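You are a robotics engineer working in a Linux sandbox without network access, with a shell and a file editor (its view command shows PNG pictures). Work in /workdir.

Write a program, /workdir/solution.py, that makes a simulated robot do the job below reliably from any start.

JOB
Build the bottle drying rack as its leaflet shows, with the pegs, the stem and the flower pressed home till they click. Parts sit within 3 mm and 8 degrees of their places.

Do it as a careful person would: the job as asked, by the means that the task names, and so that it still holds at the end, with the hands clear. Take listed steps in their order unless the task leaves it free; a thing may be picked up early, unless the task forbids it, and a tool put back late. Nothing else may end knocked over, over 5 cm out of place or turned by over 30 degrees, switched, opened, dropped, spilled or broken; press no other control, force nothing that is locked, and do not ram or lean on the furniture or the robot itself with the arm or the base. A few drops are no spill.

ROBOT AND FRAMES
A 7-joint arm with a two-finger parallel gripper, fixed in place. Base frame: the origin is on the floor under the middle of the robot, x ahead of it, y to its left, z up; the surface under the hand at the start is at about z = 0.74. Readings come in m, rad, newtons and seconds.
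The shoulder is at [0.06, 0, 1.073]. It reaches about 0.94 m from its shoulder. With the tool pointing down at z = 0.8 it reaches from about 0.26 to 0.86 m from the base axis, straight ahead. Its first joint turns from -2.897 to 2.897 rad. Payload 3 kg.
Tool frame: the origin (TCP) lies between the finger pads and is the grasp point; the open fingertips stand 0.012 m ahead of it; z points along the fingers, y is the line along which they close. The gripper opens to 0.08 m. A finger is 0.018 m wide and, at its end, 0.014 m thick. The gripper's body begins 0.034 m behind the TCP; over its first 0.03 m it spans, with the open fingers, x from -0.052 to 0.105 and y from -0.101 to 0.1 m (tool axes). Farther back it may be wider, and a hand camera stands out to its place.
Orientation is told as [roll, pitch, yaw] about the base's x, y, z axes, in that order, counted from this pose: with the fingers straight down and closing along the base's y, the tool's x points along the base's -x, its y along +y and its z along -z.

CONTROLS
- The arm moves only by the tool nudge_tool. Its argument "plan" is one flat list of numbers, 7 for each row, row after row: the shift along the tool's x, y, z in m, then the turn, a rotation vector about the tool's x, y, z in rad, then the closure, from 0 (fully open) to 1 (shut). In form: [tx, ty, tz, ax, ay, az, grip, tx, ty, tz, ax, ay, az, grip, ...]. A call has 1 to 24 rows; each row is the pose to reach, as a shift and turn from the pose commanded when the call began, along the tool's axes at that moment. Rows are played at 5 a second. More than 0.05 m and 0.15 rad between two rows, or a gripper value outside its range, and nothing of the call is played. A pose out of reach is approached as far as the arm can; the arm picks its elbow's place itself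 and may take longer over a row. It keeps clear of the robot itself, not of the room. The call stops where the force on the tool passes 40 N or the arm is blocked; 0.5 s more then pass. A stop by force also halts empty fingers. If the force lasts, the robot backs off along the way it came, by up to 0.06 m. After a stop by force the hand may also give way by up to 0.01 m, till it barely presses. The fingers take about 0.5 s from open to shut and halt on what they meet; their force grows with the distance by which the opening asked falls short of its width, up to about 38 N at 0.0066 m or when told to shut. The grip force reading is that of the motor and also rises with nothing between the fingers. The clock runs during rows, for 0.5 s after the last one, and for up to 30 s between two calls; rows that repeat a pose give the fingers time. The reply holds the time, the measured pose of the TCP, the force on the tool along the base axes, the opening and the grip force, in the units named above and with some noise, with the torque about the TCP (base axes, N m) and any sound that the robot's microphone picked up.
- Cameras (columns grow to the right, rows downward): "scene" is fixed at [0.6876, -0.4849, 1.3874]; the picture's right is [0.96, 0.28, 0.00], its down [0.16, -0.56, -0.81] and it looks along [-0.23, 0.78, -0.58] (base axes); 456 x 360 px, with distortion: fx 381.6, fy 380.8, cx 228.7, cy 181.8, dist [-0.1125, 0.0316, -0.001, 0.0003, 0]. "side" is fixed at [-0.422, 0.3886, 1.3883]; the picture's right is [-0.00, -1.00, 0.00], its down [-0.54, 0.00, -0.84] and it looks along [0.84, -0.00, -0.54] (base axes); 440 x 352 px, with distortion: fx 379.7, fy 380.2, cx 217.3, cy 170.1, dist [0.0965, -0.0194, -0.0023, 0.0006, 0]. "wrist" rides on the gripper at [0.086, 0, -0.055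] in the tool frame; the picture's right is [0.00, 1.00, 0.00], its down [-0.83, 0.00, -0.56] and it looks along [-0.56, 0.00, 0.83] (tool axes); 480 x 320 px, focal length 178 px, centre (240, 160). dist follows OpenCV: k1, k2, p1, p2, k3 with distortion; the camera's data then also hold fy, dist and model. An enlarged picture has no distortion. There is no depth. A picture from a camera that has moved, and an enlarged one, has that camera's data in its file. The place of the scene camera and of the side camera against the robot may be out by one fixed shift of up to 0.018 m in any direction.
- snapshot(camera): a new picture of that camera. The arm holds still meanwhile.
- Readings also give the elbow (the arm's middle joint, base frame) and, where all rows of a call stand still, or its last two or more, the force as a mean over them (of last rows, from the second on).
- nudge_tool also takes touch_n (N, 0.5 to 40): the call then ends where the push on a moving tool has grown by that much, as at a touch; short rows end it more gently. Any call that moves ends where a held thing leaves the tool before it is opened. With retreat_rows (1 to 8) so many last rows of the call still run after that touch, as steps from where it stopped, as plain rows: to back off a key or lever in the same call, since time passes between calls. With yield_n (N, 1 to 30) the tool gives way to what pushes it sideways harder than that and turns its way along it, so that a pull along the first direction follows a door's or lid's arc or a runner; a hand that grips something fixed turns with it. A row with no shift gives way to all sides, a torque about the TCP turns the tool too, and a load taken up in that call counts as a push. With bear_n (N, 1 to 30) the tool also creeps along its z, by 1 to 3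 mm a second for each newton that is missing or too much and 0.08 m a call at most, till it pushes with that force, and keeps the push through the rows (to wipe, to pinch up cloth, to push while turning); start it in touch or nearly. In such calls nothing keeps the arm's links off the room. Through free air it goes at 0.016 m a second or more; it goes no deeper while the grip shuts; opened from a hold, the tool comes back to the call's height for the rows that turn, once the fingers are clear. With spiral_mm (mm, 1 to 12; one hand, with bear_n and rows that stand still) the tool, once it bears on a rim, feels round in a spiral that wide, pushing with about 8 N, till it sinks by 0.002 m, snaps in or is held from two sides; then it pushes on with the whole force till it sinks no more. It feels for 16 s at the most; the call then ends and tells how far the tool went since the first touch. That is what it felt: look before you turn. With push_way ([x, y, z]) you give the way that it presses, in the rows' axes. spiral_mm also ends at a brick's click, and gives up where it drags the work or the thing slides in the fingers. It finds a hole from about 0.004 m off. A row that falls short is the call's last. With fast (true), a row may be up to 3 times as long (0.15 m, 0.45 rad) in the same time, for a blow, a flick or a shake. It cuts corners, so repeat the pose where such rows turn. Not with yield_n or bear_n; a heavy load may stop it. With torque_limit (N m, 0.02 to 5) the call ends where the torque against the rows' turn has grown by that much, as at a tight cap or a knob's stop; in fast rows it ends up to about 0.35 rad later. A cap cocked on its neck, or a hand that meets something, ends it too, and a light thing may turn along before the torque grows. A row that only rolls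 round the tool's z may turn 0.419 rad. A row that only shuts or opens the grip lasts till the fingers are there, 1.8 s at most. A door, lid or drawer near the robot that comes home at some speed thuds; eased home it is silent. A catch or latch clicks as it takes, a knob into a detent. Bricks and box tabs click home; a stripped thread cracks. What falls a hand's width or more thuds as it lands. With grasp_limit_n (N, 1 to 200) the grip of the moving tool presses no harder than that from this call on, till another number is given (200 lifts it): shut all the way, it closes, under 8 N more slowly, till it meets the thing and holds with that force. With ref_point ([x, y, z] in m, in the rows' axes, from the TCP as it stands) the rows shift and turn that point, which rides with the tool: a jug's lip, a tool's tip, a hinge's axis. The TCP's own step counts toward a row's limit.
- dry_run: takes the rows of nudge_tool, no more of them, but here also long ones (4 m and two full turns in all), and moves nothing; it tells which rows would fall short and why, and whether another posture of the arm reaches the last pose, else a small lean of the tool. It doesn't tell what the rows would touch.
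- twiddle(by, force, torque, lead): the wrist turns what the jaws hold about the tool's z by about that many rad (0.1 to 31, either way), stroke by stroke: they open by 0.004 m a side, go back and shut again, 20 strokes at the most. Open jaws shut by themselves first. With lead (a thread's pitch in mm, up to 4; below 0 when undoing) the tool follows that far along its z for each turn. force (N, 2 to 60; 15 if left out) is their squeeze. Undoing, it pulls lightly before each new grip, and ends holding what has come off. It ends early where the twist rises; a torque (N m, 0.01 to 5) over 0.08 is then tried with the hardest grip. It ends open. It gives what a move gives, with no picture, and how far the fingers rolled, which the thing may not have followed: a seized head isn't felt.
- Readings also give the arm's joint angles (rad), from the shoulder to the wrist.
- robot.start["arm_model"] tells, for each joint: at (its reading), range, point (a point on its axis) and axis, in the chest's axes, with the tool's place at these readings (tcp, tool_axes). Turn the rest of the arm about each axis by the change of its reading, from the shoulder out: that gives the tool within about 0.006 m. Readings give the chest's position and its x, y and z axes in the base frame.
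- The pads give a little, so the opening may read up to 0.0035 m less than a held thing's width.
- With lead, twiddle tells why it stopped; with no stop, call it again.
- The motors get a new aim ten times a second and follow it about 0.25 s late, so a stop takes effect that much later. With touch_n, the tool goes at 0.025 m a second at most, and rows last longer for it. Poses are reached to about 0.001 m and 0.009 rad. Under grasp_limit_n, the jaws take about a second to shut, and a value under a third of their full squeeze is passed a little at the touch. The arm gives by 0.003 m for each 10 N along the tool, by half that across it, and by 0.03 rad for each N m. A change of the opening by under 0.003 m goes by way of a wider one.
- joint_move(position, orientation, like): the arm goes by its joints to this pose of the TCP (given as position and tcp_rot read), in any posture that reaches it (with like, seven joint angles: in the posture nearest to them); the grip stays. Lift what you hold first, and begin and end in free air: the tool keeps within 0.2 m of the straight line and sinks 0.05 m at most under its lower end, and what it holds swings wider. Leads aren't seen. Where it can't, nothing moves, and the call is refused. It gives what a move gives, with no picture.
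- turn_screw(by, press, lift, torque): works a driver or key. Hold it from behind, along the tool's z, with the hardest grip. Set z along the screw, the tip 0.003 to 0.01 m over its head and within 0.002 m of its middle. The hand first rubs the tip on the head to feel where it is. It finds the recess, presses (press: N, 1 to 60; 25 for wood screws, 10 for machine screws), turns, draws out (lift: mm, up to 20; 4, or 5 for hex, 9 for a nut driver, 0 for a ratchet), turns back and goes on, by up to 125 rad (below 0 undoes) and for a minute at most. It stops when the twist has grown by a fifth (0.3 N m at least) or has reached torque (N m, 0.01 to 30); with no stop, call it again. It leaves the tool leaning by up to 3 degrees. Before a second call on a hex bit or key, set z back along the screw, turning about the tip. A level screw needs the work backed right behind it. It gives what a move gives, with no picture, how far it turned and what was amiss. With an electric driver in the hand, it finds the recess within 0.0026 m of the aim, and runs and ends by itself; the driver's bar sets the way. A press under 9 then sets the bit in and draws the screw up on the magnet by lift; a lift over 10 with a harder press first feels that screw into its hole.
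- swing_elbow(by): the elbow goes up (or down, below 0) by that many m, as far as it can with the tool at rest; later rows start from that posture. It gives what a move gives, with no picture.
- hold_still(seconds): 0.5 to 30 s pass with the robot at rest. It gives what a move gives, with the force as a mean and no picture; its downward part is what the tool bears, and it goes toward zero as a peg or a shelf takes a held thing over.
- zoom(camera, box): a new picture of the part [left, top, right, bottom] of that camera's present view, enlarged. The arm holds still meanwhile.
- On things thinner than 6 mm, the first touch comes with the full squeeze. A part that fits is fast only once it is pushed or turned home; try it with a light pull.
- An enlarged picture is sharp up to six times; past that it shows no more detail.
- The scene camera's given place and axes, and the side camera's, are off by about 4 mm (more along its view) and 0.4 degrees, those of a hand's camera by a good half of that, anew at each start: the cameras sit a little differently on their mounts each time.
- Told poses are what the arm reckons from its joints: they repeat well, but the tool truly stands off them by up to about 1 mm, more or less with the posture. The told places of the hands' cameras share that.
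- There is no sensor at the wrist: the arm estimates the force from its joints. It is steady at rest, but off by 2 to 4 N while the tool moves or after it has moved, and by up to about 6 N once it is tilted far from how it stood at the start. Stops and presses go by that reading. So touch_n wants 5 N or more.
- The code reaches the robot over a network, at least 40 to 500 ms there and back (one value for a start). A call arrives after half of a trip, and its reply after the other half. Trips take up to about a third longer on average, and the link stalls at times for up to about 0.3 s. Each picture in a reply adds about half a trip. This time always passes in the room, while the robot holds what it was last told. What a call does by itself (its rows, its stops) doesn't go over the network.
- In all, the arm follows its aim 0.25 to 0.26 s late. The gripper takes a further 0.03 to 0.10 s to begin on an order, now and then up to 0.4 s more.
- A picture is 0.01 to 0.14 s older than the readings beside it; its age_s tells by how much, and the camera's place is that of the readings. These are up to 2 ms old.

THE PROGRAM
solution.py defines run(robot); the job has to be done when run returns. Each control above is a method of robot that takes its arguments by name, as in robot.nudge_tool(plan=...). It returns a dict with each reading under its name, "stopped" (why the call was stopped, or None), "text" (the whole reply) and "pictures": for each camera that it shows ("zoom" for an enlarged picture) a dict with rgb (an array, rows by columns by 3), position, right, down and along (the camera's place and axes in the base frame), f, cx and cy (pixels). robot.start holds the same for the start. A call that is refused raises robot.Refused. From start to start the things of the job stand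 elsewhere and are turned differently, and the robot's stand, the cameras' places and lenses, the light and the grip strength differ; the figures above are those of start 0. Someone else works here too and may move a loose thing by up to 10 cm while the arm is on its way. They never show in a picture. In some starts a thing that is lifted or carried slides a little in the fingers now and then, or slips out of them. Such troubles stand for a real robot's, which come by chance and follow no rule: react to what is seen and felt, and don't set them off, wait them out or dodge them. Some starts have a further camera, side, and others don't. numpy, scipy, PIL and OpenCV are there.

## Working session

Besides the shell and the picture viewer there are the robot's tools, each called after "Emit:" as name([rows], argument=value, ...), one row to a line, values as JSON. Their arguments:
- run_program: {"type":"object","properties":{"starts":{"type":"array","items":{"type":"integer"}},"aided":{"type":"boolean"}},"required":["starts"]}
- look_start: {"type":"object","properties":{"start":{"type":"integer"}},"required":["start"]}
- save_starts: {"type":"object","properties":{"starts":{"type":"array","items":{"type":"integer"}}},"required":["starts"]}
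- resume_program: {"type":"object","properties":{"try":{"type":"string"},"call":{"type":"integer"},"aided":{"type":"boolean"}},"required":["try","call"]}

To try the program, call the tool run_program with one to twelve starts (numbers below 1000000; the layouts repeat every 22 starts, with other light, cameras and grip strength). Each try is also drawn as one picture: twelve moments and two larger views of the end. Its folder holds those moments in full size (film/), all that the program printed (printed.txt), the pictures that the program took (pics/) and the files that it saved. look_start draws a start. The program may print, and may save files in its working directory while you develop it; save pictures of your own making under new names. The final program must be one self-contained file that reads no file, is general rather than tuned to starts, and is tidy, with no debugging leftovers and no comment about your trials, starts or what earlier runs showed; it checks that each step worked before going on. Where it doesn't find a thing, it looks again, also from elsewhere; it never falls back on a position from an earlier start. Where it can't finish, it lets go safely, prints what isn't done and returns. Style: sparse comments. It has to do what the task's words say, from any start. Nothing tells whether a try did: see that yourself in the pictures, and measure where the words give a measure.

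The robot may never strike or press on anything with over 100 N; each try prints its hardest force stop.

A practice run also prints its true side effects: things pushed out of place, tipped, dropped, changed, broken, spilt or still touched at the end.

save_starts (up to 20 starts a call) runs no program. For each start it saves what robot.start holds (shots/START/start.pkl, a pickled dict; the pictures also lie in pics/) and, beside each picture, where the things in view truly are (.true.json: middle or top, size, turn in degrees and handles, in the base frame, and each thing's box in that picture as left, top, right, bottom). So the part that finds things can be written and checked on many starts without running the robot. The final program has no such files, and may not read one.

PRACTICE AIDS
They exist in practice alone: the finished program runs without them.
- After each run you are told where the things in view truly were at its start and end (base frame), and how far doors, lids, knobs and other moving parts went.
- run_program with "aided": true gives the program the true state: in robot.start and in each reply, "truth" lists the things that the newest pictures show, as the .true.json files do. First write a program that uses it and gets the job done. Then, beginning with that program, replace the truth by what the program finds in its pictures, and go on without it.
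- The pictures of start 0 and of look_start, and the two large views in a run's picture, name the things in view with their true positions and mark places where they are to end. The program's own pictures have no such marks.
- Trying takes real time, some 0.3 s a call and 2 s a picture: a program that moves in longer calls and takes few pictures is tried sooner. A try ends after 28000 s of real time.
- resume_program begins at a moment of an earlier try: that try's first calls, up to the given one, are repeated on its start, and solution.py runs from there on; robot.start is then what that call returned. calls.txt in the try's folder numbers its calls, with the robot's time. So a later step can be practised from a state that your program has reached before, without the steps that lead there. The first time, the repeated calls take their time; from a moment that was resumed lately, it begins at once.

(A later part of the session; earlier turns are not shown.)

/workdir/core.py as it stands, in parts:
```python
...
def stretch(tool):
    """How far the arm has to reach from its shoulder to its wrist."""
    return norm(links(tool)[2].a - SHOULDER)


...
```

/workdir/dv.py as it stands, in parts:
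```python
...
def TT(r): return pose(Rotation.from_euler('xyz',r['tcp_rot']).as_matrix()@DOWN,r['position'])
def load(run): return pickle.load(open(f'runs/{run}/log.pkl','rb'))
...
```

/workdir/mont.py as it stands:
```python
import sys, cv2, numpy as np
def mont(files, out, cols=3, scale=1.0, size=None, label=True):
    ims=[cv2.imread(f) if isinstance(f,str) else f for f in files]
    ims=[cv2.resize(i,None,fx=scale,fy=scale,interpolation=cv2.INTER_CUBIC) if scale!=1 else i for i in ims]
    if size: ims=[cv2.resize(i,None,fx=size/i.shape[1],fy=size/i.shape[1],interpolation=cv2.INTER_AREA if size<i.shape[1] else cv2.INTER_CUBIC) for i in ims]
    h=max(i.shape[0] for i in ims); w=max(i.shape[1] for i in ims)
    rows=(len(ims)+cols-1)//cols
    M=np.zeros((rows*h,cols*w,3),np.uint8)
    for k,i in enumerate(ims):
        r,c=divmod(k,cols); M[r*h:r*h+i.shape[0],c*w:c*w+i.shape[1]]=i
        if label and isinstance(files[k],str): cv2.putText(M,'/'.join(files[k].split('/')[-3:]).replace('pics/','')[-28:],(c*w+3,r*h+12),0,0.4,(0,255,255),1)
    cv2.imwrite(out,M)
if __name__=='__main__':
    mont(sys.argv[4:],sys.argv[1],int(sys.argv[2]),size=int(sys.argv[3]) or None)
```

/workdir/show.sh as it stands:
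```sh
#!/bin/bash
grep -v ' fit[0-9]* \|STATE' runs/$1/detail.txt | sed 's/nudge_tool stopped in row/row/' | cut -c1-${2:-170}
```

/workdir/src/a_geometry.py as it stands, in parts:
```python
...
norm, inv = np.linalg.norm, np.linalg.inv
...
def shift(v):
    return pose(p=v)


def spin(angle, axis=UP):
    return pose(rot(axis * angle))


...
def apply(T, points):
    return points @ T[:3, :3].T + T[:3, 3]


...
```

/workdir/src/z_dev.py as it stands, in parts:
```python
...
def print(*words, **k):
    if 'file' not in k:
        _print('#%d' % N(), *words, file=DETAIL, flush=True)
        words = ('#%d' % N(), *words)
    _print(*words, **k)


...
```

```bash
cd /workdir; ./show.sh 019_start4 165 | sed 's/touch; the commanded pose now lies on the row.s line, as far along as t/touch/' | grep -v "entered\|row [0-9]*: touch"
```

```text
#38 hoop at [0.3713 0.106  0.7447] lean 3 wrist -1.11 tilt 0.06 stretch 0.244 room [0.0123 0.0334] grasp [0.    0.    0.073] 0.00 later 0.00 0.1s
#57    inspected hoop 0.83 [-0.4 -0.2 -1.   0.9 -0.7  0.8]
#57 hoop at [0.3721 0.15   0.7445] lean 2 wrist -1.24 tilt 0.04 stretch 0.257 room [0.0121 0.0319] grasp [0.    0.    0.073] 0.00 later 0.58 0.4s
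#76    inspected hoop 0.8 [-0.5 -0.2 -0.9  0.9  1.5  1. ]
#76 hoop at [0.3731 0.1941 0.7453] lean 2 wrist -1.34 tilt 0.04 stretch 0.278 room [0.0122 0.0324] grasp [0.    0.    0.073] 0.00 later 0.58 0.3s
#91    slid 0.001 [-0.7, 1.1, 2.5]
#96    inspected hoop 0.82 [ 1.1  0.3 -0.9  0.3 -7.9  0.2]
#96 hoop at [ 0.4556 -0.0929  0.7587] lean 8 wrist -0.50 tilt 0.14 stretch 0.310 room [0.0061 0.0343] grasp [0.    0.    0.073] 0.00 later 0.00 0.0s
#110    inspected hoop 0.82 [-1.1  0.  -1.2  0.4  8.   0. ]
#110 hoop at [ 0.4551 -0.0907  0.7584] lean 8 wrist -2.04 tilt 0.28 stretch 0.312 room [0.0091 0.0161] grasp [0.    0.    0.052] 0.95 later 0.00 0.3s
#124    inspected hoop 0.83 [ 0.2 -0.1 -0.7  0.4  6.3  0.2]
#124 hoop at [ 0.4551 -0.0919  0.7589] lean 6 wrist -2.04 tilt 0.31 stretch 0.311 room [0.0094 0.0178] grasp [0.    0.    0.052] 0.95 later 0.00 0.3s
#140    inspected hoop 0.81 [ 0.3  0.6 -0.4  0.3  6.6  0.3]
#140 hoop at [ 0.4558 -0.0921  0.7592] lean 7 wrist -2.04 tilt 0.31 stretch 0.312 room [0.0091 0.0175] grasp [0.    0.    0.052] 0.95 later 0.00 0.3s
#155 hoop: the hoop does not stay straight
#166    inspected hoop 0.74 [ 1.   1.1 -1.8 -0.9  1.8  0.5]
#166 hoop at [ 0.4564 -0.0927  0.7578] lean 2 wrist -2.04 tilt 0.27 stretch 0.317 room [0.0117 0.018 ] grasp [0.    0.    0.052] 0.88 later 0.00 0.3s
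#181    inspected hoop 0.8 [0.2 1.7 0.1 0.3 6.2 0.6]
#181 hoop at [ 0.4569 -0.0918  0.7597] lean 6 wrist -2.03 tilt 0.19 stretch 0.316 room [0.0094 0.0147] grasp [0.    0.    0.052] 0.88 later 0.00 0.3s
#195    inspected hoop 0.8 [ 0.4  1.5 -0.4  0.  -0.6  1.1]
#195 hoop at [0.3717 0.2416 0.7455] lean 4 wrist -1.44 tilt 0.07 stretch 0.304 room [0.0115 0.0325] grasp [0.    0.    0.073] 0.00 later 0.58 0.2s
#214    inspected hoop 0.75 [-0.1 -0.2 -0.7  0.9  1.5  0.8]
#214 hoop at [0.3736 0.2814 0.7464] lean 1 wrist -1.54 tilt 0.01 stretch 0.334 room [1.     0.1083] grasp [0.    0.    0.073] 0.00 later 0.58 0.1s
#232    slid 0.0029 [2.5, -0.1, -0.4]
#237    inspected hoop 0.81 [ 0.6 -0.6 -1.2  0.1 -7.8  0.3]
#237 hoop at [ 0.4526 -0.0325  0.7582] lean 8 wrist -0.65 tilt 0.14 stretch 0.304 room [0.0065 0.0341] grasp [0.    0.    0.073] 0.00 later 0.00 0.0s
#251    inspected hoop 0.82 [-0.5 -0.4 -1.   1.2 -0.9  1. ]
#251 pot at [ 0.7029 -0.4901  0.74  ] lean 2 wrist 1.65 tilt 0.28 stretch 0.689 room [0.0735 0.0217] grasp [0.    0.    0.066] 0.08 later 0.00 0.8s
#270    inspected pot 0.81 [ 0.1  0.3 -0.9 -0.1  0.1 -0. ]
#270 short peg at [ 0.3678 -0.4068  0.7439] lean 0 wrist -0.70 tilt 0.14 stretch 0.400 room [0.0479 0.0285] grasp [0.    0.    0.065] 0.03 later 0.02 0.7s
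#285    pressed 0.0003 True [0.3, 2.1, 0.3]
#287 short peg at [ 0.4678 -0.488   0.7441] lean 0 wrist -2.06 tilt 0.01 stretch 0.550 room [0.0505 0.0158] grasp [0.    0.    0.065] 0.00 later 0.06 0.9s
#304      t=457.1 nudge_tool  | heard snap [0.516, -0.2261, 0.825] [-3.0, 2.7, 11.0] 0.0116
#304    pressed -0.0003 True [-3.0, 2.7, 11.0]
#307 short peg at [ 0.367 -0.568  0.744] lean 0 wrist -0.55 tilt 0.00 stretch 0.560 room [0.045  0.0198] grasp [0.    0.    0.065] 0.00 later 0.05 0.7s
#322      t=484.9 nudge_tool  | heard snap [0.5821, -0.2232, 0.8263] [-3.1, 3.1, 13.6] 0.0116
#322    pressed 0.0003 True [-3.1, 3.1, 13.6]
#325 tall peg at [ 0.4678 -0.5677  0.7441] lean 0 wrist -1.20 tilt 0.00 stretch 0.612 room [0.0914 0.0497] grasp [0.   0.   0.11] 0.00 later 0.00 0.2s
#340      t=510.4 nudge_tool  | heard snap [0.4572, -0.2981, 0.8718] [-0.7, 2.9, 12.2] 0.0113
#340    pressed 0.0002 True [-0.7, 2.9, 12.2]
#343 tall peg at [ 0.368  -0.4874  0.7433] lean 0 wrist -1.40 tilt 0.00 stretch 0.489 room [0.0855 0.0583] grasp [0.   0.   0.11] 0.00 later 0.03 0.3s
#358      t=535.8 nudge_tool  | heard snap [0.5215, -0.2914, 0.8705] [0.0, 2.4, 8.6] 0.0113
#358    pressed -0.0004 True [0.0, 2.4, 8.6]
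#361 tall peg at [ 0.4677 -0.4079  0.744 ] lean 0 wrist 0.73 tilt 0.00 stretch 0.489 room [0.0647 0.029 ] grasp [0.   0.   0.11] 0.00 later 0.03 0.4s
#376      t=562.4 nudge_tool  | heard snap [0.5865, -0.2867, 0.8699] [-2.6, 3.2, 13.5] 0.0113
#376    pressed 0.0004 True [-2.6, 3.2, 13.5]
#379 stem at [ 0.5777 -0.428   0.7456] lean 0 wrist -0.67 tilt 0.00 stretch 0.587 room [0.1053 0.0795] grasp [0.    0.    0.174] 0.00 later 0.00 0.1s
#395 wide ring at [0.6993 0.1827 0.74  ] lean 1 wrist -2.64 tilt 0.02 stretch 0.580 room [1.     0.0569] grasp [0.    0.    0.029] 0.00 later 0.00 0.0s
#412    slid 0.0458 [1.2, 1.4, 0.3]
#415    inspected wide ring 0.84 [ 0.7  0.8 -0.5  0.1  0.2 -1.7]
#415 sleeve at [0.5153 0.2574 0.7452] lean 1 wrist -0.83 tilt 0.01 stretch 0.442 room [1.     0.0679] grasp [0.    0.    0.034] 0.00 later 0.00 0.1s
#430    slid 0.0142 [0.9, 0.6, -0.2]
#433    inspected sleeve 0.78 [-0.5 -0.3  0.2  0.9 -0.1 -0. ]
#433 narrow ring at [ 0.3347 -0.1687  0.7418] lean 2 wrist -0.31 tilt 0.03 stretch 0.248 room [0.0603 0.0382] grasp [0.    0.    0.029] 0.00 later 0.00 0.0s
#448    slid 0.0005 [0.7, 1.2, 0.8]
#451    inspected narrow ring 0.79 [-0.1  0.4 -0.8  0.2  0.   0.1]
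#451 flower at [ 0.3462 -0.0515  0.7415] lean 3 wrist -1.24 tilt 0.17 stretch 0.211 room [0.0209 0.0224] grasp [0.    0.    0.016] 0.03 later 0.07 0.2s
#452 flower: the place is out of reach
#475 flower at [ 0.3461 -0.053   0.7403] lean 3 wrist -1.25 tilt 0.20 stretch 0.211 room [0.0222 0.0241] grasp [0.    0.    0.016] 0.03 later 0.07 0.2s
#477 flower: the place is out of reach
#500 flower at [ 0.346  -0.053   0.7404] lean 3 wrist -1.25 tilt 0.19 stretch 0.214 room [0.0201 0.0222] grasp [0.    0.    0.016] 0.03 later 0.07 0.2s
#510 flower: joint_move was refused: it found no way there; nothing moved
#520 ENOUGH time
#520 calls 521 real 1568 s sim 800.2 {'nudge_tool': 1326, 'snapshot': 80, 'zoom': 65, 'joint_move': 36}
```

```bash
cd /workdir && cat > /tmp/q.py <<'E'
import sys; sys.path.insert(0,'/workdir')
from dv import *
L=load('019_start4')
for i in (451,452,453,454,476,477,501,502,503,504,505,506,507,508,509,510,511):
    n,k,r=L[i]
    if 'position' in r: print(i,n,r['t'],r['position'],r['tcp_rot'],r['joint angles'],'%.3f'%stretch(TT(r)),r.get('out of reach, approached as far as the arm can'))
E
python3 /tmp/q.py; awk '{n=substr($1,2)+0; if ((n>=84 && n<=124)||(n>=222&&n<=237)) print}' runs/019_start4/detail.txt | sed 's/nudge_tool stopped in row/row/;s/touch; the commanded pose now lies on the row.s line, as far along as t/touch/' | cut -c1-150
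```

```text
452 nudge_tool 678.5 [0.3434, -0.0488, 0.9231] [0.058, -0.159, -0.644] [-1.148, -1.724, 1.4, 3.035, 1.531, 1.616, -0.391] 0.171 row 19 (row 19: joint 2, 4 at its end (1 is at the shoulder); short by 0.037 m and 0.0 rad)
453 nudge_tool 679.5 [0.3434, -0.0487, 0.923] [0.058, -0.159, -0.644] [-1.148, -1.724, 1.4, 3.035, 1.531, 1.616, -0.391] 0.171 None
454 nudge_tool 680.4 [0.34, -0.0488, 0.9427] [0.058, -0.159, -0.644] [-1.148, -1.679, 1.293, 3.028, 1.421, 1.585, -0.391] 0.173 None
476 nudge_tool 720.4 [0.3408, -0.0467, 1.1002] [0.002, -0.197, -0.642] [-0.374, -1.063, 0.23, 2.859, 0.138, 1.152, 0.358] 0.270 None
477 nudge_tool 723.2 [0.3416, -0.0461, 0.9638] [0.002, -0.192, -0.644] [0.681, -1.23, -0.983, 3.032, -1.145, 1.23, 1.288] 0.182 row 5 (row 5: the arm would meet the robot's body; short by 0.007 m and 0.0 rad)
501 nudge_tool 768.3 [0.3423, -0.0461, 1.0993] [-0.037, -0.189, -0.642] [-0.946, -1.297, 0.67, 2.801, 0.621, 1.377, -0.089] 0.275 None
502 nudge_tool 770.6 [0.3419, -0.0465, 0.8498] [-0.033, -0.185, -0.644] [-1.093, -1.314, 1.681, 3.021, 1.677, 1.119, -0.332] 0.172 None
504 nudge_tool 771.9 [0.3426, -0.0497, 0.7905] [-0.012, -0.152, -0.638] [-1.262, -1.288, 1.92, 2.948, 1.918, 1.084, -0.452] 0.195 None
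506 nudge_tool 772.9 [0.3427, -0.0498, 0.7897] [0.003, -0.145, -0.641] [-1.274, -1.285, 1.915, 2.948, 1.925, 1.096, -0.468] 0.195 None
507 nudge_tool 775.3 [0.3464, -0.0531, 0.7554] [0.003, -0.145, -0.641] [-1.368, -1.309, 2.046, 2.883, 2.046, 1.075, -0.515] 0.216 None
508 nudge_tool 776.8 [0.3463, -0.053, 0.7558] [0.004, -0.143, -0.641] [-1.368, -1.309, 2.044, 2.885, 2.046, 1.075, -0.515] 0.216 None
509 nudge_tool 778.1 [0.3462, -0.0525, 0.7853] [0.004, -0.143, -0.641] [-1.306, -1.293, 1.93, 2.93, 1.939, 1.098, -0.483] 0.200 None
510 nudge_tool 780.5 [0.3448, -0.0528, 1.1196] [0.004, -0.143, -0.641] [-1.267, -1.433, 0.723, 2.698, 0.78, 1.632, -0.326] 0.298 None
511 nudge_tool 783.8 [0.3459, -0.0529, 0.7913] [0.004, -0.145, -0.64] [-1.299, -1.274, 1.904, 2.937, 1.913, 1.086, -0.483] 0.197 None
#84 STATE install hoop
#86      fit036 base q 0.81 reach 0.004 d(tool) [ 0.3 -0.2  0.1] mm rot [ 0.  0. -0.] deg z 0.7398
#86      fit037 hoop q 0.63 reach 0.003 d(tool) [ 0.1 -0.1  0. ] mm rot [-0.6  0.1 -0.1] deg z 0.8122
#86      fit038 hoop q 0.62 reach 0.007 d(tool) [ 0.2 -0.1 -0. ] mm rot [-0.7  0.3  0. ] deg z 0.8123
#86      fit039 hoop q 0.62 reach 0.003 d(tool) [ 0. -0. -0.] mm rot [-0.  0.  0.] deg z 0.8123
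#86      fit040 hoop q 0.70 reach 0.014 d(tool) [ 1.5 -1.3 -1.2] mm rot [-0.5  2.8  2. ] deg z 0.8134
#86      fit041 hoop q 0.69 reach 0.003 d(tool) [ 0.1 -0.  -0. ] mm rot [-0.   0.1  0. ] deg z 0.8135
#88      fit042 base q 0.82 reach 0.002 d(tool) [-0.2  0.5  0.1] mm rot [-0. -0. -0.] deg z 0.7397
#88      fit043 hoop q 0.66 reach 0.003 d(tool) [ 0.3  0.5 -0.2] mm rot [-0.2  0.2  0.1] deg z 0.7854
#90      t=143.0 row 7: touchh | heard None [0.4526, -0.0894, 0.8398] [-1.2, -0.2, 0.9] 0.0067
#90    entered 0.0091 of 0.0132 False [-1.2, -0.2, 0.9]
#91    slid 0.001 [-0.7, 1.1, 2.5]
#96      fit044 hoop q 0.18 reach 0.003 d(tool) [ 0.  -0.1  0.1] mm rot [ 0.6 -0.   1.1] deg z 0.7595
#96      fit045 hoop q 0.82 reach 0.007 d(tool) [-0.2 -1.1  0.9] mm rot [ 7.9  0.3 -0.6] deg z 0.7587
#96      fit046 hoop q 0.82 reach 0.003 d(tool) [ 0. -0.  0.] mm rot [0. 0. 0.] deg z 0.7587
#96    inspected hoop 0.82 [ 1.1  0.3 -0.9  0.3 -7.9  0.2]
#96 hoop at [ 0.4556 -0.0929  0.7587] lean 8 wrist -0.50 tilt 0.14 stretch 0.310 room [0.0061 0.0343] grasp [0.    0.    0.073] 0.00 later 0.00 0.0s
#98      fit047 hoop q 0.78 reach 0.003 d(tool) [0.6 0.4 0.2] mm rot [-0.1 -0.2 -0.3] deg z 0.7584
#100      fit048 hoop q 0.83 reach 0.003 d(tool) [ 0.  -0.7  0.3] mm rot [ 0.2 -0.   0.3] deg z 0.7582
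#100      fit049 hoop q 0.78 reach 0.003 d(tool) [ 0.6  0.2 -0.2] mm rot [-0.1 -0.4 -0.2] deg z 0.7584
#105    entered -0.0011 of 0.0132 False [-0.9, 2.0, -0.9]
#110      fit050 hoop q 0.33 reach 0.003 d(tool) [-0.1 -0.2  0. ] mm rot [-0.6  0.1 -0.1] deg z 0.7596
#110      fit051 hoop q 0.29 reach 0.007 d(tool) [ 0.1 -1.1  0.6] mm rot [-0.5 -0.5 -1.6] deg z 0.7590
#110      fit052 hoop q 0.34 reach 0.003 d(tool) [-0.1  0.   0. ] mm rot [0.5 0.4 0.6] deg z 0.7590
#110      fit053 hoop q 0.82 reach 0.014 d(tool) [-0.1  1.1  1.2] mm rot [-8.  -0.8  0. ] deg z 0.7584
#110      fit054 hoop q 0.82 reach 0.003 d(tool) [ 0.  0. -0.] mm rot [-0.  0. -0.] deg z 0.7584
#110    inspected hoop 0.82 [-1.1  0.  -1.2  0.4  8.   0. ]
#110 hoop at [ 0.4551 -0.0907  0.7584] lean 8 wrist -2.04 tilt 0.28 stretch 0.312 room [0.0091 0.0161] grasp [0.    0.    0.052] 0.95 later 0.00 0.3s
#112      fit055 hoop q 0.72 reach 0.003 d(tool) [-0.3  0.   0.6] mm rot [-0.   0.3  0. ] deg z 0.7580
#114      fit056 hoop q 0.81 reach 0.003 d(tool) [-0.8 -0.6 -1. ] mm rot [ 0.1 -0.6 -0.3] deg z 0.7591
#114      fit057 hoop q 0.74 reach 0.003 d(tool) [-0.6  0.   0.1] mm rot [ 0.  -1.1  0. ] deg z 0.7592
#119      t=176.3 row 2: touchh | heard None [0.4564, -0.0927, 0.812] [-0.8, -1.6, -1.1] 0.0726
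#119    entered 0.0002 of 0.0132 False [-0.8, -1.6, -1.1]
#124      fit058 hoop q 0.83 reach 0.003 d(tool) [ 0.1 -0.1  0.7] mm rot [-0.8  6.3  0.1] deg z 0.7589
#124    inspected hoop 0.83 [ 0.2 -0.1 -0.7  0.4  6.3  0.2]
#124 hoop at [ 0.4551 -0.0919  0.7589] lean 6 wrist -2.04 tilt 0.31 stretch 0.311 room [0.0094 0.0178] grasp [0.    0.    0.052] 0.95 later 0.00 0.3s
#225 STATE install hoop
#227      fit086 base q 0.79 reach 0.004 d(tool) [0.4 0.5 0.1] mm rot [-0. -0.  0.] deg z 0.7396
#227      fit087 hoop q 0.67 reach 0.003 d(tool) [0.6 0.6 0.1] mm rot [-0.5  0.4  0. ] deg z 0.8120
#229      fit088 base q 0.80 reach 0.002 d(tool) [-0.2 -0.   0. ] mm rot [ 0.  -0.  -0.1] deg z 0.7396
#229      fit089 hoop q 0.62 reach 0.003 d(tool) [ 0.2 -0.  -0.2] mm rot [-0.1  0.1 -0. ] deg z 0.7844
#229      fit090 hoop q 0.62 reach 0.007 d(tool) [ 0.8  0.  -1.3] mm rot [-0.2  0.9 -0.2] deg z 0.7855
#229      fit091 hoop q 0.63 reach 0.003 d(tool) [ 0.1  0.  -0.1] mm rot [ 0.   0.1 -0. ] deg z 0.7857
#229      fit092 hoop q 0.69 reach 0.014 d(tool) [ 3.4 -1.2 -4.3] mm rot [0.1 5.1 1.8] deg z 0.7885
#229      fit093 hoop q 0.67 reach 0.003 d(tool) [ 0.1 -0.  -0. ] mm rot [0.  0.1 0. ] deg z 0.7885
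#231      t=343.6 row 10: touch | heard None [0.4526, -0.0288, 0.8313] [3.3, 0.1, -0.9] 0.0067
#231    entered 0.0028 of 0.0132 False [3.3, 0.1, -0.9]
#232      t=344.9 row 2: touchh | heard None [0.4522, -0.0288, 0.8314] [2.5, -0.1, -0.4] 0.0067
#232    slid 0.0029 [2.5, -0.1, -0.4]
#237      fit094 hoop q 0.16 reach 0.003 d(tool) [ 0.   0.3 -0.1] mm rot [ 0.7 -0.2  1.4] deg z 0.7595
#237      fit095 hoop q 0.81 reach 0.007 d(tool) [ 0.8 -0.6  1.1] mm rot [ 7.7  0.4 -1.1] deg z 0.7582
#237      fit096 hoop q 0.81 reach 0.003 d(tool) [ 0. -0.  0.] mm rot [0.  0.1 0. ] deg z 0.7582
#237    inspected hoop 0.81 [ 0.6 -0.6 -1.2  0.1 -7.8  0.3]
#237 hoop at [ 0.4526 -0.0325  0.7582] lean 8 wrist -0.65 tilt 0.14 stretch 0.304 room [0.0065 0.0341] grasp [0.    0.    0.073] 0.00 later 0.00 0.0s
```

```bash
cd /workdir && python3 - <<'E'
import sys; sys.path.insert(0,'/workdir')
from dv import *
L=load('019_start4')
for i in list(range(86,125))+list(range(228,238)):
    n,k,r=L[i]
    if 'position' in r: print(i,r['t'],r['position'],r['tcp_rot'],r['ft_force'],r['wrist_torque'],r['grip_width'],len(k['plan'])//7)
    else: print(i,n,[(t['centre'],t['yaw'],t['tilt']) for t in r['truth'] if 'hoop' in t['name'] and t['centre'][1]<0 and (abs(t['centre'][1]+.092)<.012 if i<200 else t['centre'][1]>-.045)])
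E
```

```text
86 snapshot [([0.454, -0.09, 0.852], -86.0, 1)]
87 140.1 [0.4525, -0.0894, 0.8565] [-0.01, -0.051, 0.103] [2.3, 1.7, -0.4] [-0.2, 0.24, 0.04] 0.0067 2
88 zoom [([0.453, -0.089, 0.823], -84.0, 4)]
89 141.1 [0.4523, -0.0893, 0.8473] [-0.016, -0.056, 0.113] [-0.1, 0.5, -0.7] [-0.17, 0.02, 0.12] 0.0067 1
90 143.0 [0.4526, -0.0894, 0.8398] [-0.017, -0.054, 0.11] [-1.2, -0.2, 0.9] [-0.16, -0.03, -0.13] 0.0067 10
91 144.6 [0.4534, -0.0883, 0.8317] [-0.014, -0.054, 0.105] [-0.7, 1.1, 2.5] [-0.06, 0.12, -0.16] 0.0067 5
92 145.4 [0.4534, -0.0896, 0.8318] [-0.014, -0.054, 0.136] [0.7, 2.1, 3.6] [-0.2, 0.14, -0.63] 0.007 1
93 146.7 [0.4528, -0.0891, 0.8305] [-0.014, -0.054, 0.162] [0.6, 0.8, -0.5] [-0.1, 0.01, 0.07] 0.01 1
94 147.7 [0.4529, -0.0891, 0.8306] [-0.014, -0.054, 0.162] [1.2, 0.6, -0.8] [-0.07, 0.05, 0.06] 0.0181 1
95 149.2 [0.4512, -0.0889, 0.8808] [-0.014, -0.054, 0.162] [1.0, 0.8, -2.6] [0.03, -0.01, -0.23] 0.0181 5
96 zoom [([0.454, -0.086, 0.797], -86.0, 8)]
97 151.2 [0.454, -0.0769, 0.9241] [-0.134, -0.005, 0.077] [0.4, 1.3, -2.1] [-0.2, -0.1, 0.07] 0.0259 6
98 snapshot [([0.454, -0.086, 0.797], -86.0, 8)]
99 152.7 [0.4526, -0.0757, 0.8661] [-0.14, -0.009, 0.085] [0.9, 1.7, -0.4] [-0.21, 0.05, 0.02] 0.0259 3
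100 zoom [([0.454, -0.086, 0.797], -86.0, 8)]
101 153.8 [0.4521, -0.0765, 0.864] [-0.14, -0.01, 0.085] [1.7, 0.1, -0.2] [-0.01, 0.17, 0.02] 0.0259 1
102 156.2 [0.4528, -0.081, 0.8295] [-0.14, -0.009, 0.085] [0.8, 1.3, -0.9] [-0.18, 0.04, 0.05] 0.0259 9
103 157.2 [0.4525, -0.0808, 0.8306] [-0.145, -0.015, 0.082] [0.3, -0.8, -0.6] [0.01, 0.03, -0.06] 0.0067 1
104 158.2 [0.4549, -0.0895, 0.8318] [-0.005, 0.004, 0.077] [-0.2, 2.6, -2.2] [-0.11, 0.27, -0.06] 0.0067 2
105 158.9 [0.455, -0.0896, 0.8317] [-0.005, 0.004, 0.077] [-0.9, 2.0, -0.9] [-0.03, 0.3, -0.06] 0.0067 1
106 159.7 [0.4547, -0.0898, 0.8317] [-0.007, 0.004, 0.106] [0.6, 1.9, 0.3] [-0.07, 0.3, -0.49] 0.0067 1
107 160.7 [0.4552, -0.09, 0.8309] [-0.007, 0.002, 0.122] [0.3, 1.0, -0.2] [0.0, -0.03, 0.04] 0.0097 1
108 161.7 [0.4551, -0.09, 0.831] [-0.007, 0.002, 0.122] [0.7, 0.5, -0.5] [0.05, 0.01, 0.03] 0.0178 1
109 163.2 [0.4548, -0.0895, 0.8821] [-0.007, 0.0, 0.122] [1.2, 0.4, -1.5] [-0.04, 0.08, -0.21] 0.0178 5
110 zoom [([0.455, -0.094, 0.797], -86.0, 8)]
111 168.0 [0.4563, -0.089, 0.9025] [0.009, -0.276, -1.505] [1.6, 0.2, -1.0] [-0.12, 0.16, -0.07] 0.0799 18
112 snapshot [([0.455, -0.094, 0.797], -86.0, 8)]
113 169.3 [0.4562, -0.0888, 0.8438] [0.007, -0.276, -1.499] [2.3, 1.2, -0.1] [-0.21, 0.21, 0.04] 0.0799 3
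114 zoom [([0.455, -0.094, 0.797], -86.0, 8)]
115 170.2 [0.4561, -0.0882, 0.8431] [0.003, -0.307, -1.49] [0.6, 1.5, -0.7] [-0.16, -0.03, 0.05] 0.0799 1
116 172.6 [0.457, -0.0982, 0.811] [0.004, -0.305, -1.49] [1.1, 1.8, -1.7] [-0.24, 0.15, 0.15] 0.0799 9
117 174.1 [0.4564, -0.0982, 0.811] [0.0, -0.311, -1.491] [-1.8, -0.4, -0.9] [-0.3, 0.11, 0.17] 0.0726 1
118 175.1 [0.4564, -0.0926, 0.812] [-0.007, -0.426, -1.487] [0.2, -3.4, -0.9] [-0.15, -0.06, 0.07] 0.0726 2
119 176.3 [0.4564, -0.0927, 0.812] [-0.007, -0.422, -1.487] [-0.8, -1.6, -1.1] [-0.1, -0.14, 0.07] 0.0726 2
120 177.0 [0.4564, -0.0929, 0.8121] [-0.007, -0.426, -1.468] [-1.2, -2.4, -0.2] [-0.39, 0.03, -0.8] 0.0726 1
121 178.7 [0.4563, -0.0929, 0.8121] [-0.007, -0.428, -1.471] [0.6, 1.1, -0.5] [-0.18, -0.05, -0.05] 0.0756 1
122 179.7 [0.4563, -0.0929, 0.8121] [-0.007, -0.428, -1.471] [0.7, 1.4, -0.8] [-0.21, -0.05, -0.05] 0.0797 1
123 181.3 [0.4557, -0.0812, 0.8594] [-0.005, -0.424, -1.443] [0.0, 1.5, -0.8] [-0.28, -0.09, -0.12] 0.0797 5
124 zoom [([0.455, -0.094, 0.797], -86.0, 8)]
228 339.4 [0.4539, -0.0299, 0.8575] [-0.007, -0.005, 0.065] [2.0, 1.1, -1.0] [-0.04, 0.22, 0.09] 0.0067 2
229 zoom [([0.452, -0.03, 0.824], -86.0, 0)]
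230 340.8 [0.4514, -0.0286, 0.8458] [-0.011, -0.094, 0.098] [0.5, -1.6, 0.3] [0.02, 0.09, 0.2] 0.0067 2
231 343.6 [0.4526, -0.0288, 0.8313] [-0.007, -0.101, 0.094] [3.3, 0.1, -0.9] [-0.03, -0.09, 0.03] 0.0067 10
232 344.9 [0.4522, -0.0288, 0.8314] [-0.009, -0.101, 0.091] [2.5, -0.1, -0.4] [0.07, -0.07, -0.08] 0.0067 2
233 345.7 [0.4508, -0.0294, 0.8316] [-0.009, -0.105, 0.127] [2.6, -0.5, 1.0] [0.04, -0.08, -0.58] 0.007 1
234 347.0 [0.4517, -0.0289, 0.8305] [-0.004, -0.098, 0.145] [0.7, 0.0, -0.9] [0.0, -0.05, 0.1] 0.01 1
235 347.9 [0.4517, -0.0289, 0.8306] [-0.004, -0.098, 0.145] [0.4, 0.5, -1.4] [-0.04, -0.1, 0.14] 0.0178 1
236 349.5 [0.4489, -0.029, 0.8815] [-0.002, -0.1, 0.145] [1.0, 0.5, -2.7] [-0.04, -0.01, -0.16] 0.0178 5
237 zoom [([0.451, -0.026, 0.797], -86.0, 8)]
```

```bash
cd /workdir; cat > t_trace.py <<'E'
import sys; sys.path.insert(0,'/workdir')
from dv import *
L=load(sys.argv[1]); last=None; t=0; B=None; st={}
for i,(n,k,r) in enumerate(L):
    t=r.get('t',t)
    if 'snap' in str(r.get('heard')): print('   snap',i,t)
    for x in r.get('truth',[]):
        if 'base' in x['name']: B=shift(np.r_[x['centre'][:2],.74])@spin(np.radians(x['yaw']))
    if B is None: continue
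    for x in r.get('truth',[]):
        if 'hoop' in x['name'] and abs(x['centre'][2]-.797)<.002:
            p=apply(inv(B),np.array(x['centre'])); j=int(round((-p[0]-.0165)/.03))
            if 0<=j<5: st[j]=x['tilt']
    s=str(sorted(st.items()))
    if s!=last: print(i,t,s,np.round(B[:2,3],3)); last=s
E
python3 t_trace.py 019_start4
```

```text
0 0.0 [] [ 0.508 -0.161]
52 92.4 [(0, 1)] [ 0.508 -0.161]
71 117.9 [(0, 1), (1, 1)] [ 0.508 -0.161]
73 120.1 [(0, 8), (1, 1)] [ 0.508 -0.161]
93 146.7 [(0, 8), (1, 1), (2, 2)] [ 0.508 -0.161]
94 147.7 [(0, 8), (1, 1), (2, 5)] [ 0.508 -0.161]
95 149.2 [(0, 8), (1, 1), (2, 8)] [ 0.508 -0.161]
104 158.2 [(0, 8), (1, 1), (2, 1)] [ 0.508 -0.161]
108 161.7 [(0, 8), (1, 1), (2, 4)] [ 0.508 -0.161]
109 163.2 [(0, 8), (1, 1), (2, 8)] [ 0.508 -0.161]
117 174.1 [(0, 8), (1, 2), (2, 8)] [ 0.509 -0.161]
118 175.1 [(0, 8), (1, 2), (2, 1)] [ 0.509 -0.161]
121 178.7 [(0, 8), (1, 2), (2, 8)] [ 0.509 -0.161]
133 199.7 [(0, 8), (1, 3), (2, 8)] [ 0.509 -0.161]
134 200.8 [(0, 8), (1, 3), (2, 1)] [ 0.509 -0.161]
137 203.8 [(0, 8), (1, 3), (2, 8)] [ 0.509 -0.161]
149 225.2 [(0, 8), (1, 8), (2, 8)] [ 0.509 -0.161]
150 226.3 [(0, 8), (1, 8), (2, 1)] [ 0.509 -0.161]
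153 229.5 [(0, 8), (1, 8), (2, 2)] [ 0.509 -0.161]
174 268.7 [(0, 8), (1, 8), (2, 4)] [ 0.51  -0.161]
175 269.5 [(0, 8), (1, 8), (2, 2)] [ 0.51  -0.161]
178 272.3 [(0, 8), (1, 8), (2, 8)] [ 0.51  -0.161]
189 284.0 [(0, 8), (1, 8), (2, 0)] [ 0.51  -0.161]
209 311.1 [(0, 8), (1, 8), (2, 0), (3, 1)] [ 0.51  -0.161]
231 343.6 [(0, 8), (1, 8), (2, 0), (3, 1), (4, 1)] [ 0.51  -0.161]
232 344.9 [(0, 8), (1, 8), (2, 0), (3, 1), (4, 2)] [ 0.51  -0.161]
233 345.7 [(0, 8), (1, 8), (2, 0), (3, 2), (4, 2)] [ 0.51  -0.161]
235 347.9 [(0, 8), (1, 8), (2, 0), (3, 2), (4, 5)] [ 0.51  -0.161]
236 349.5 [(0, 8), (1, 8), (2, 0), (3, 2), (4, 8)] [ 0.51  -0.161]
244 357.4 [(0, 8), (1, 8), (2, 0), (3, 2), (4, 7)] [ 0.51  -0.161]
245 358.4 [(0, 8), (1, 8), (2, 0), (3, 2), (4, 1)] [ 0.51  -0.161]
248 361.2 [(0, 8), (1, 8), (2, 0), (3, 2), (4, 0)] [ 0.51  -0.161]
249 362.2 [(0, 8), (1, 8), (2, 0), (3, 2), (4, 1)] [ 0.51  -0.161]
   snap 285 423.5
   snap 304 457.1
   snap 322 484.9
   snap 340 510.4
   snap 358 535.8
   snap 376 562.4
   snap 393 585.5
```

```bash
cd /workdir && python3 - <<'E'
import sys; sys.path.insert(0,'/workdir')
from dv import *
L=load('019_start4'); t=0
def show(a,b):
    out=[]; t=[r['t'] for n,k,r in L[:a] if 't' in r][-1]
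    for i in range(a,b):
        n,k,r=L[i]
        if 't' in r:
            out.append('%d:%dr%s %.1f'%(i,len(k['plan'])//7,'T' if 'touch_n' in k else '',r['t']-t)); t=r['t']
        else: out.append(n[:4])
    print(' | '.join(out),'\n')
show(1,40); show(58,77); show(326,344); show(396,416)
E
cat runs/019_start4/calls.txt | sed -n '326,345p' | tr '\n' ';'; nproc; uptime
```

```text
1:3r 1.2 | 2:5r 1.5 | snap | 4:6r 2.0 | snap | 6:17r 5.6 | snap | 8:6r 2.0 | snap | 10:7r 2.1 | snap | 12:7r 2.0 | snap | 14:7r 2.1 | snap | 16:8r 2.3 | snap | 18:9r 2.5 | snap | 20:9r 2.5 | snap | 22:9r 2.4 | snap | 24:24r 9.4 | 25:2r 0.9 | 26:4r 1.4 | zoom | 28:13r 3.3 | zoom | 30:13r 3.3 | zoom | 32:13r 3.2 | zoom | 34:24r 5.5 | 35:6r 1.8 | zoom | 37:6r 1.9 | zoom | 39:18r 17.3 

58:19r 4.9 | snap | 60:3r 1.3 | zoom | 62:1r 1.0 | 63:9rT 2.4 | 64:1r 1.0 | 65:4r 1.4 | 66:17r 4.0 | snap | 68:2r 1.2 | zoom | 70:1r 1.2 | 71:10rT 2.5 | 72:1r 0.8 | 73:1r 1.4 | 74:1r 0.9 | 75:5r 1.6 | zoom 

326:14r 3.6 | snap | 328:3r 1.3 | zoom | 330:1r 1.0 | 331:9rT 2.4 | 332:1r 1.3 | 333:4r 1.4 | 334:19r 4.5 | snap | 336:2r 1.3 | zoom | 338:1r 1.0 | 339:9rT 2.4 | 340:5rT 1.6 | 341:1r 0.8 | 342:1r 1.4 | 343:5r 1.5 

396:24r 5.7 | 397:5r 1.6 | snap | 399:3r 1.4 | zoom | 401:1r 1.1 | 402:9rT 2.3 | 403:1r 1.0 | 404:4r 1.4 | 405:24r 5.4 | 406:7r 2.0 | snap | 408:2r 1.4 | zoom | 410:2r 1.1 | 411:10rT 2.6 | 412:11rT 2.8 | 413:1r 1.3 | 414:5r 1.5 | zoom 

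326 492.2 s nudge_tool;327 492.3 s snapshot;328 493.5 s nudge_tool;329 493.6 s zoom;330 494.5 s nudge_tool;331 496.9 s nudge_tool;332 498.2 s nudge_tool;333 499.6 s nudge_tool;334 504.1 s nudge_tool;335 504.1 s snapshot;336 505.4 s nudge_tool;337 505.4 s zoom;338 506.4 s nudge_tool;339 508.8 s nudge_tool;340 510.4 s nudge_tool;341 511.2 s nudge_tool;342 512.6 s nudge_tool;343 514.1 s nudge_tool;344 517.6 s nudge_tool;345 517.7 s snapshot;2
 16:17:43 up  6:32,  0 users,  load average: 0.00, 0.00, 0.00
```

```bash
cd /workdir && for r in 016_start1 016_start2 016_start4 016_start7 017_start4 017_start7 018_start4 019_start4; do echo $r $(grep -h "^.*calls [0-9]* real" runs/$r/printed.txt | cut -c1-70) $(stat -c '%y' runs/$r/solution.py runs/$r/log.pkl runs/$r/film.png | cut -c12-19); done; for i in 0 1 2 3; do stat -c '%n %y' runs/013_start$i/printed.txt runs/014_start$((i+5))/printed.txt 2>/dev/null| cut -c1-50; done
```

```text
016_start1 calls 332 real 1061 s sim 621.5 {'nudge_tool': 867, 'snapshot': 75, 'z 13:09:30 13:27:13 00:00:00
016_start2 calls 54 real 170 s sim 107.6 {'nudge_tool': 104, 'snapshot': 19, 'zoo 13:09:35 13:12:26 00:00:00
016_start4 calls 310 real 878 s sim 473.6 {'nudge_tool': 750, 'snapshot': 42, 'zo 13:09:35 13:24:14 00:00:00
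016_start7 calls 197 real 555 s sim 348.7 {'nudge_tool': 397, 'snapshot': 51, 'zo 13:09:35 13:18:51 00:00:00
017_start4 calls 441 real 1377 s sim 820.4 {'nudge_tool': 1067, 'snapshot': 93, ' 14:00:15 14:23:13 00:00:00
017_start7 calls 376 real 1231 s sim 755.2 {'nudge_tool': 998, 'snapshot': 93, 'z 14:00:15 14:20:47 00:00:00
018_start4 calls 772 real 1587 s sim 1155.4 {'nudge_tool': 1108, 'snapshot': 64, 15:02:59 15:30:24 00:00:00
019_start4 #520 calls 521 real 1568 s sim 800.2 {'nudge_tool': 1326, 'snapshot': 15:34:38 16:00:47 00:00:00
runs/013_start0/printed.txt 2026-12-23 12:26:11.84
runs/014_start5/printed.txt 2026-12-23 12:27:40.99
runs/014_start6/printed.txt 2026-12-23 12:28:19.02
runs/014_start7/printed.txt 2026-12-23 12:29:11.75
runs/014_start8/printed.txt 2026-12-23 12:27:40.68
```

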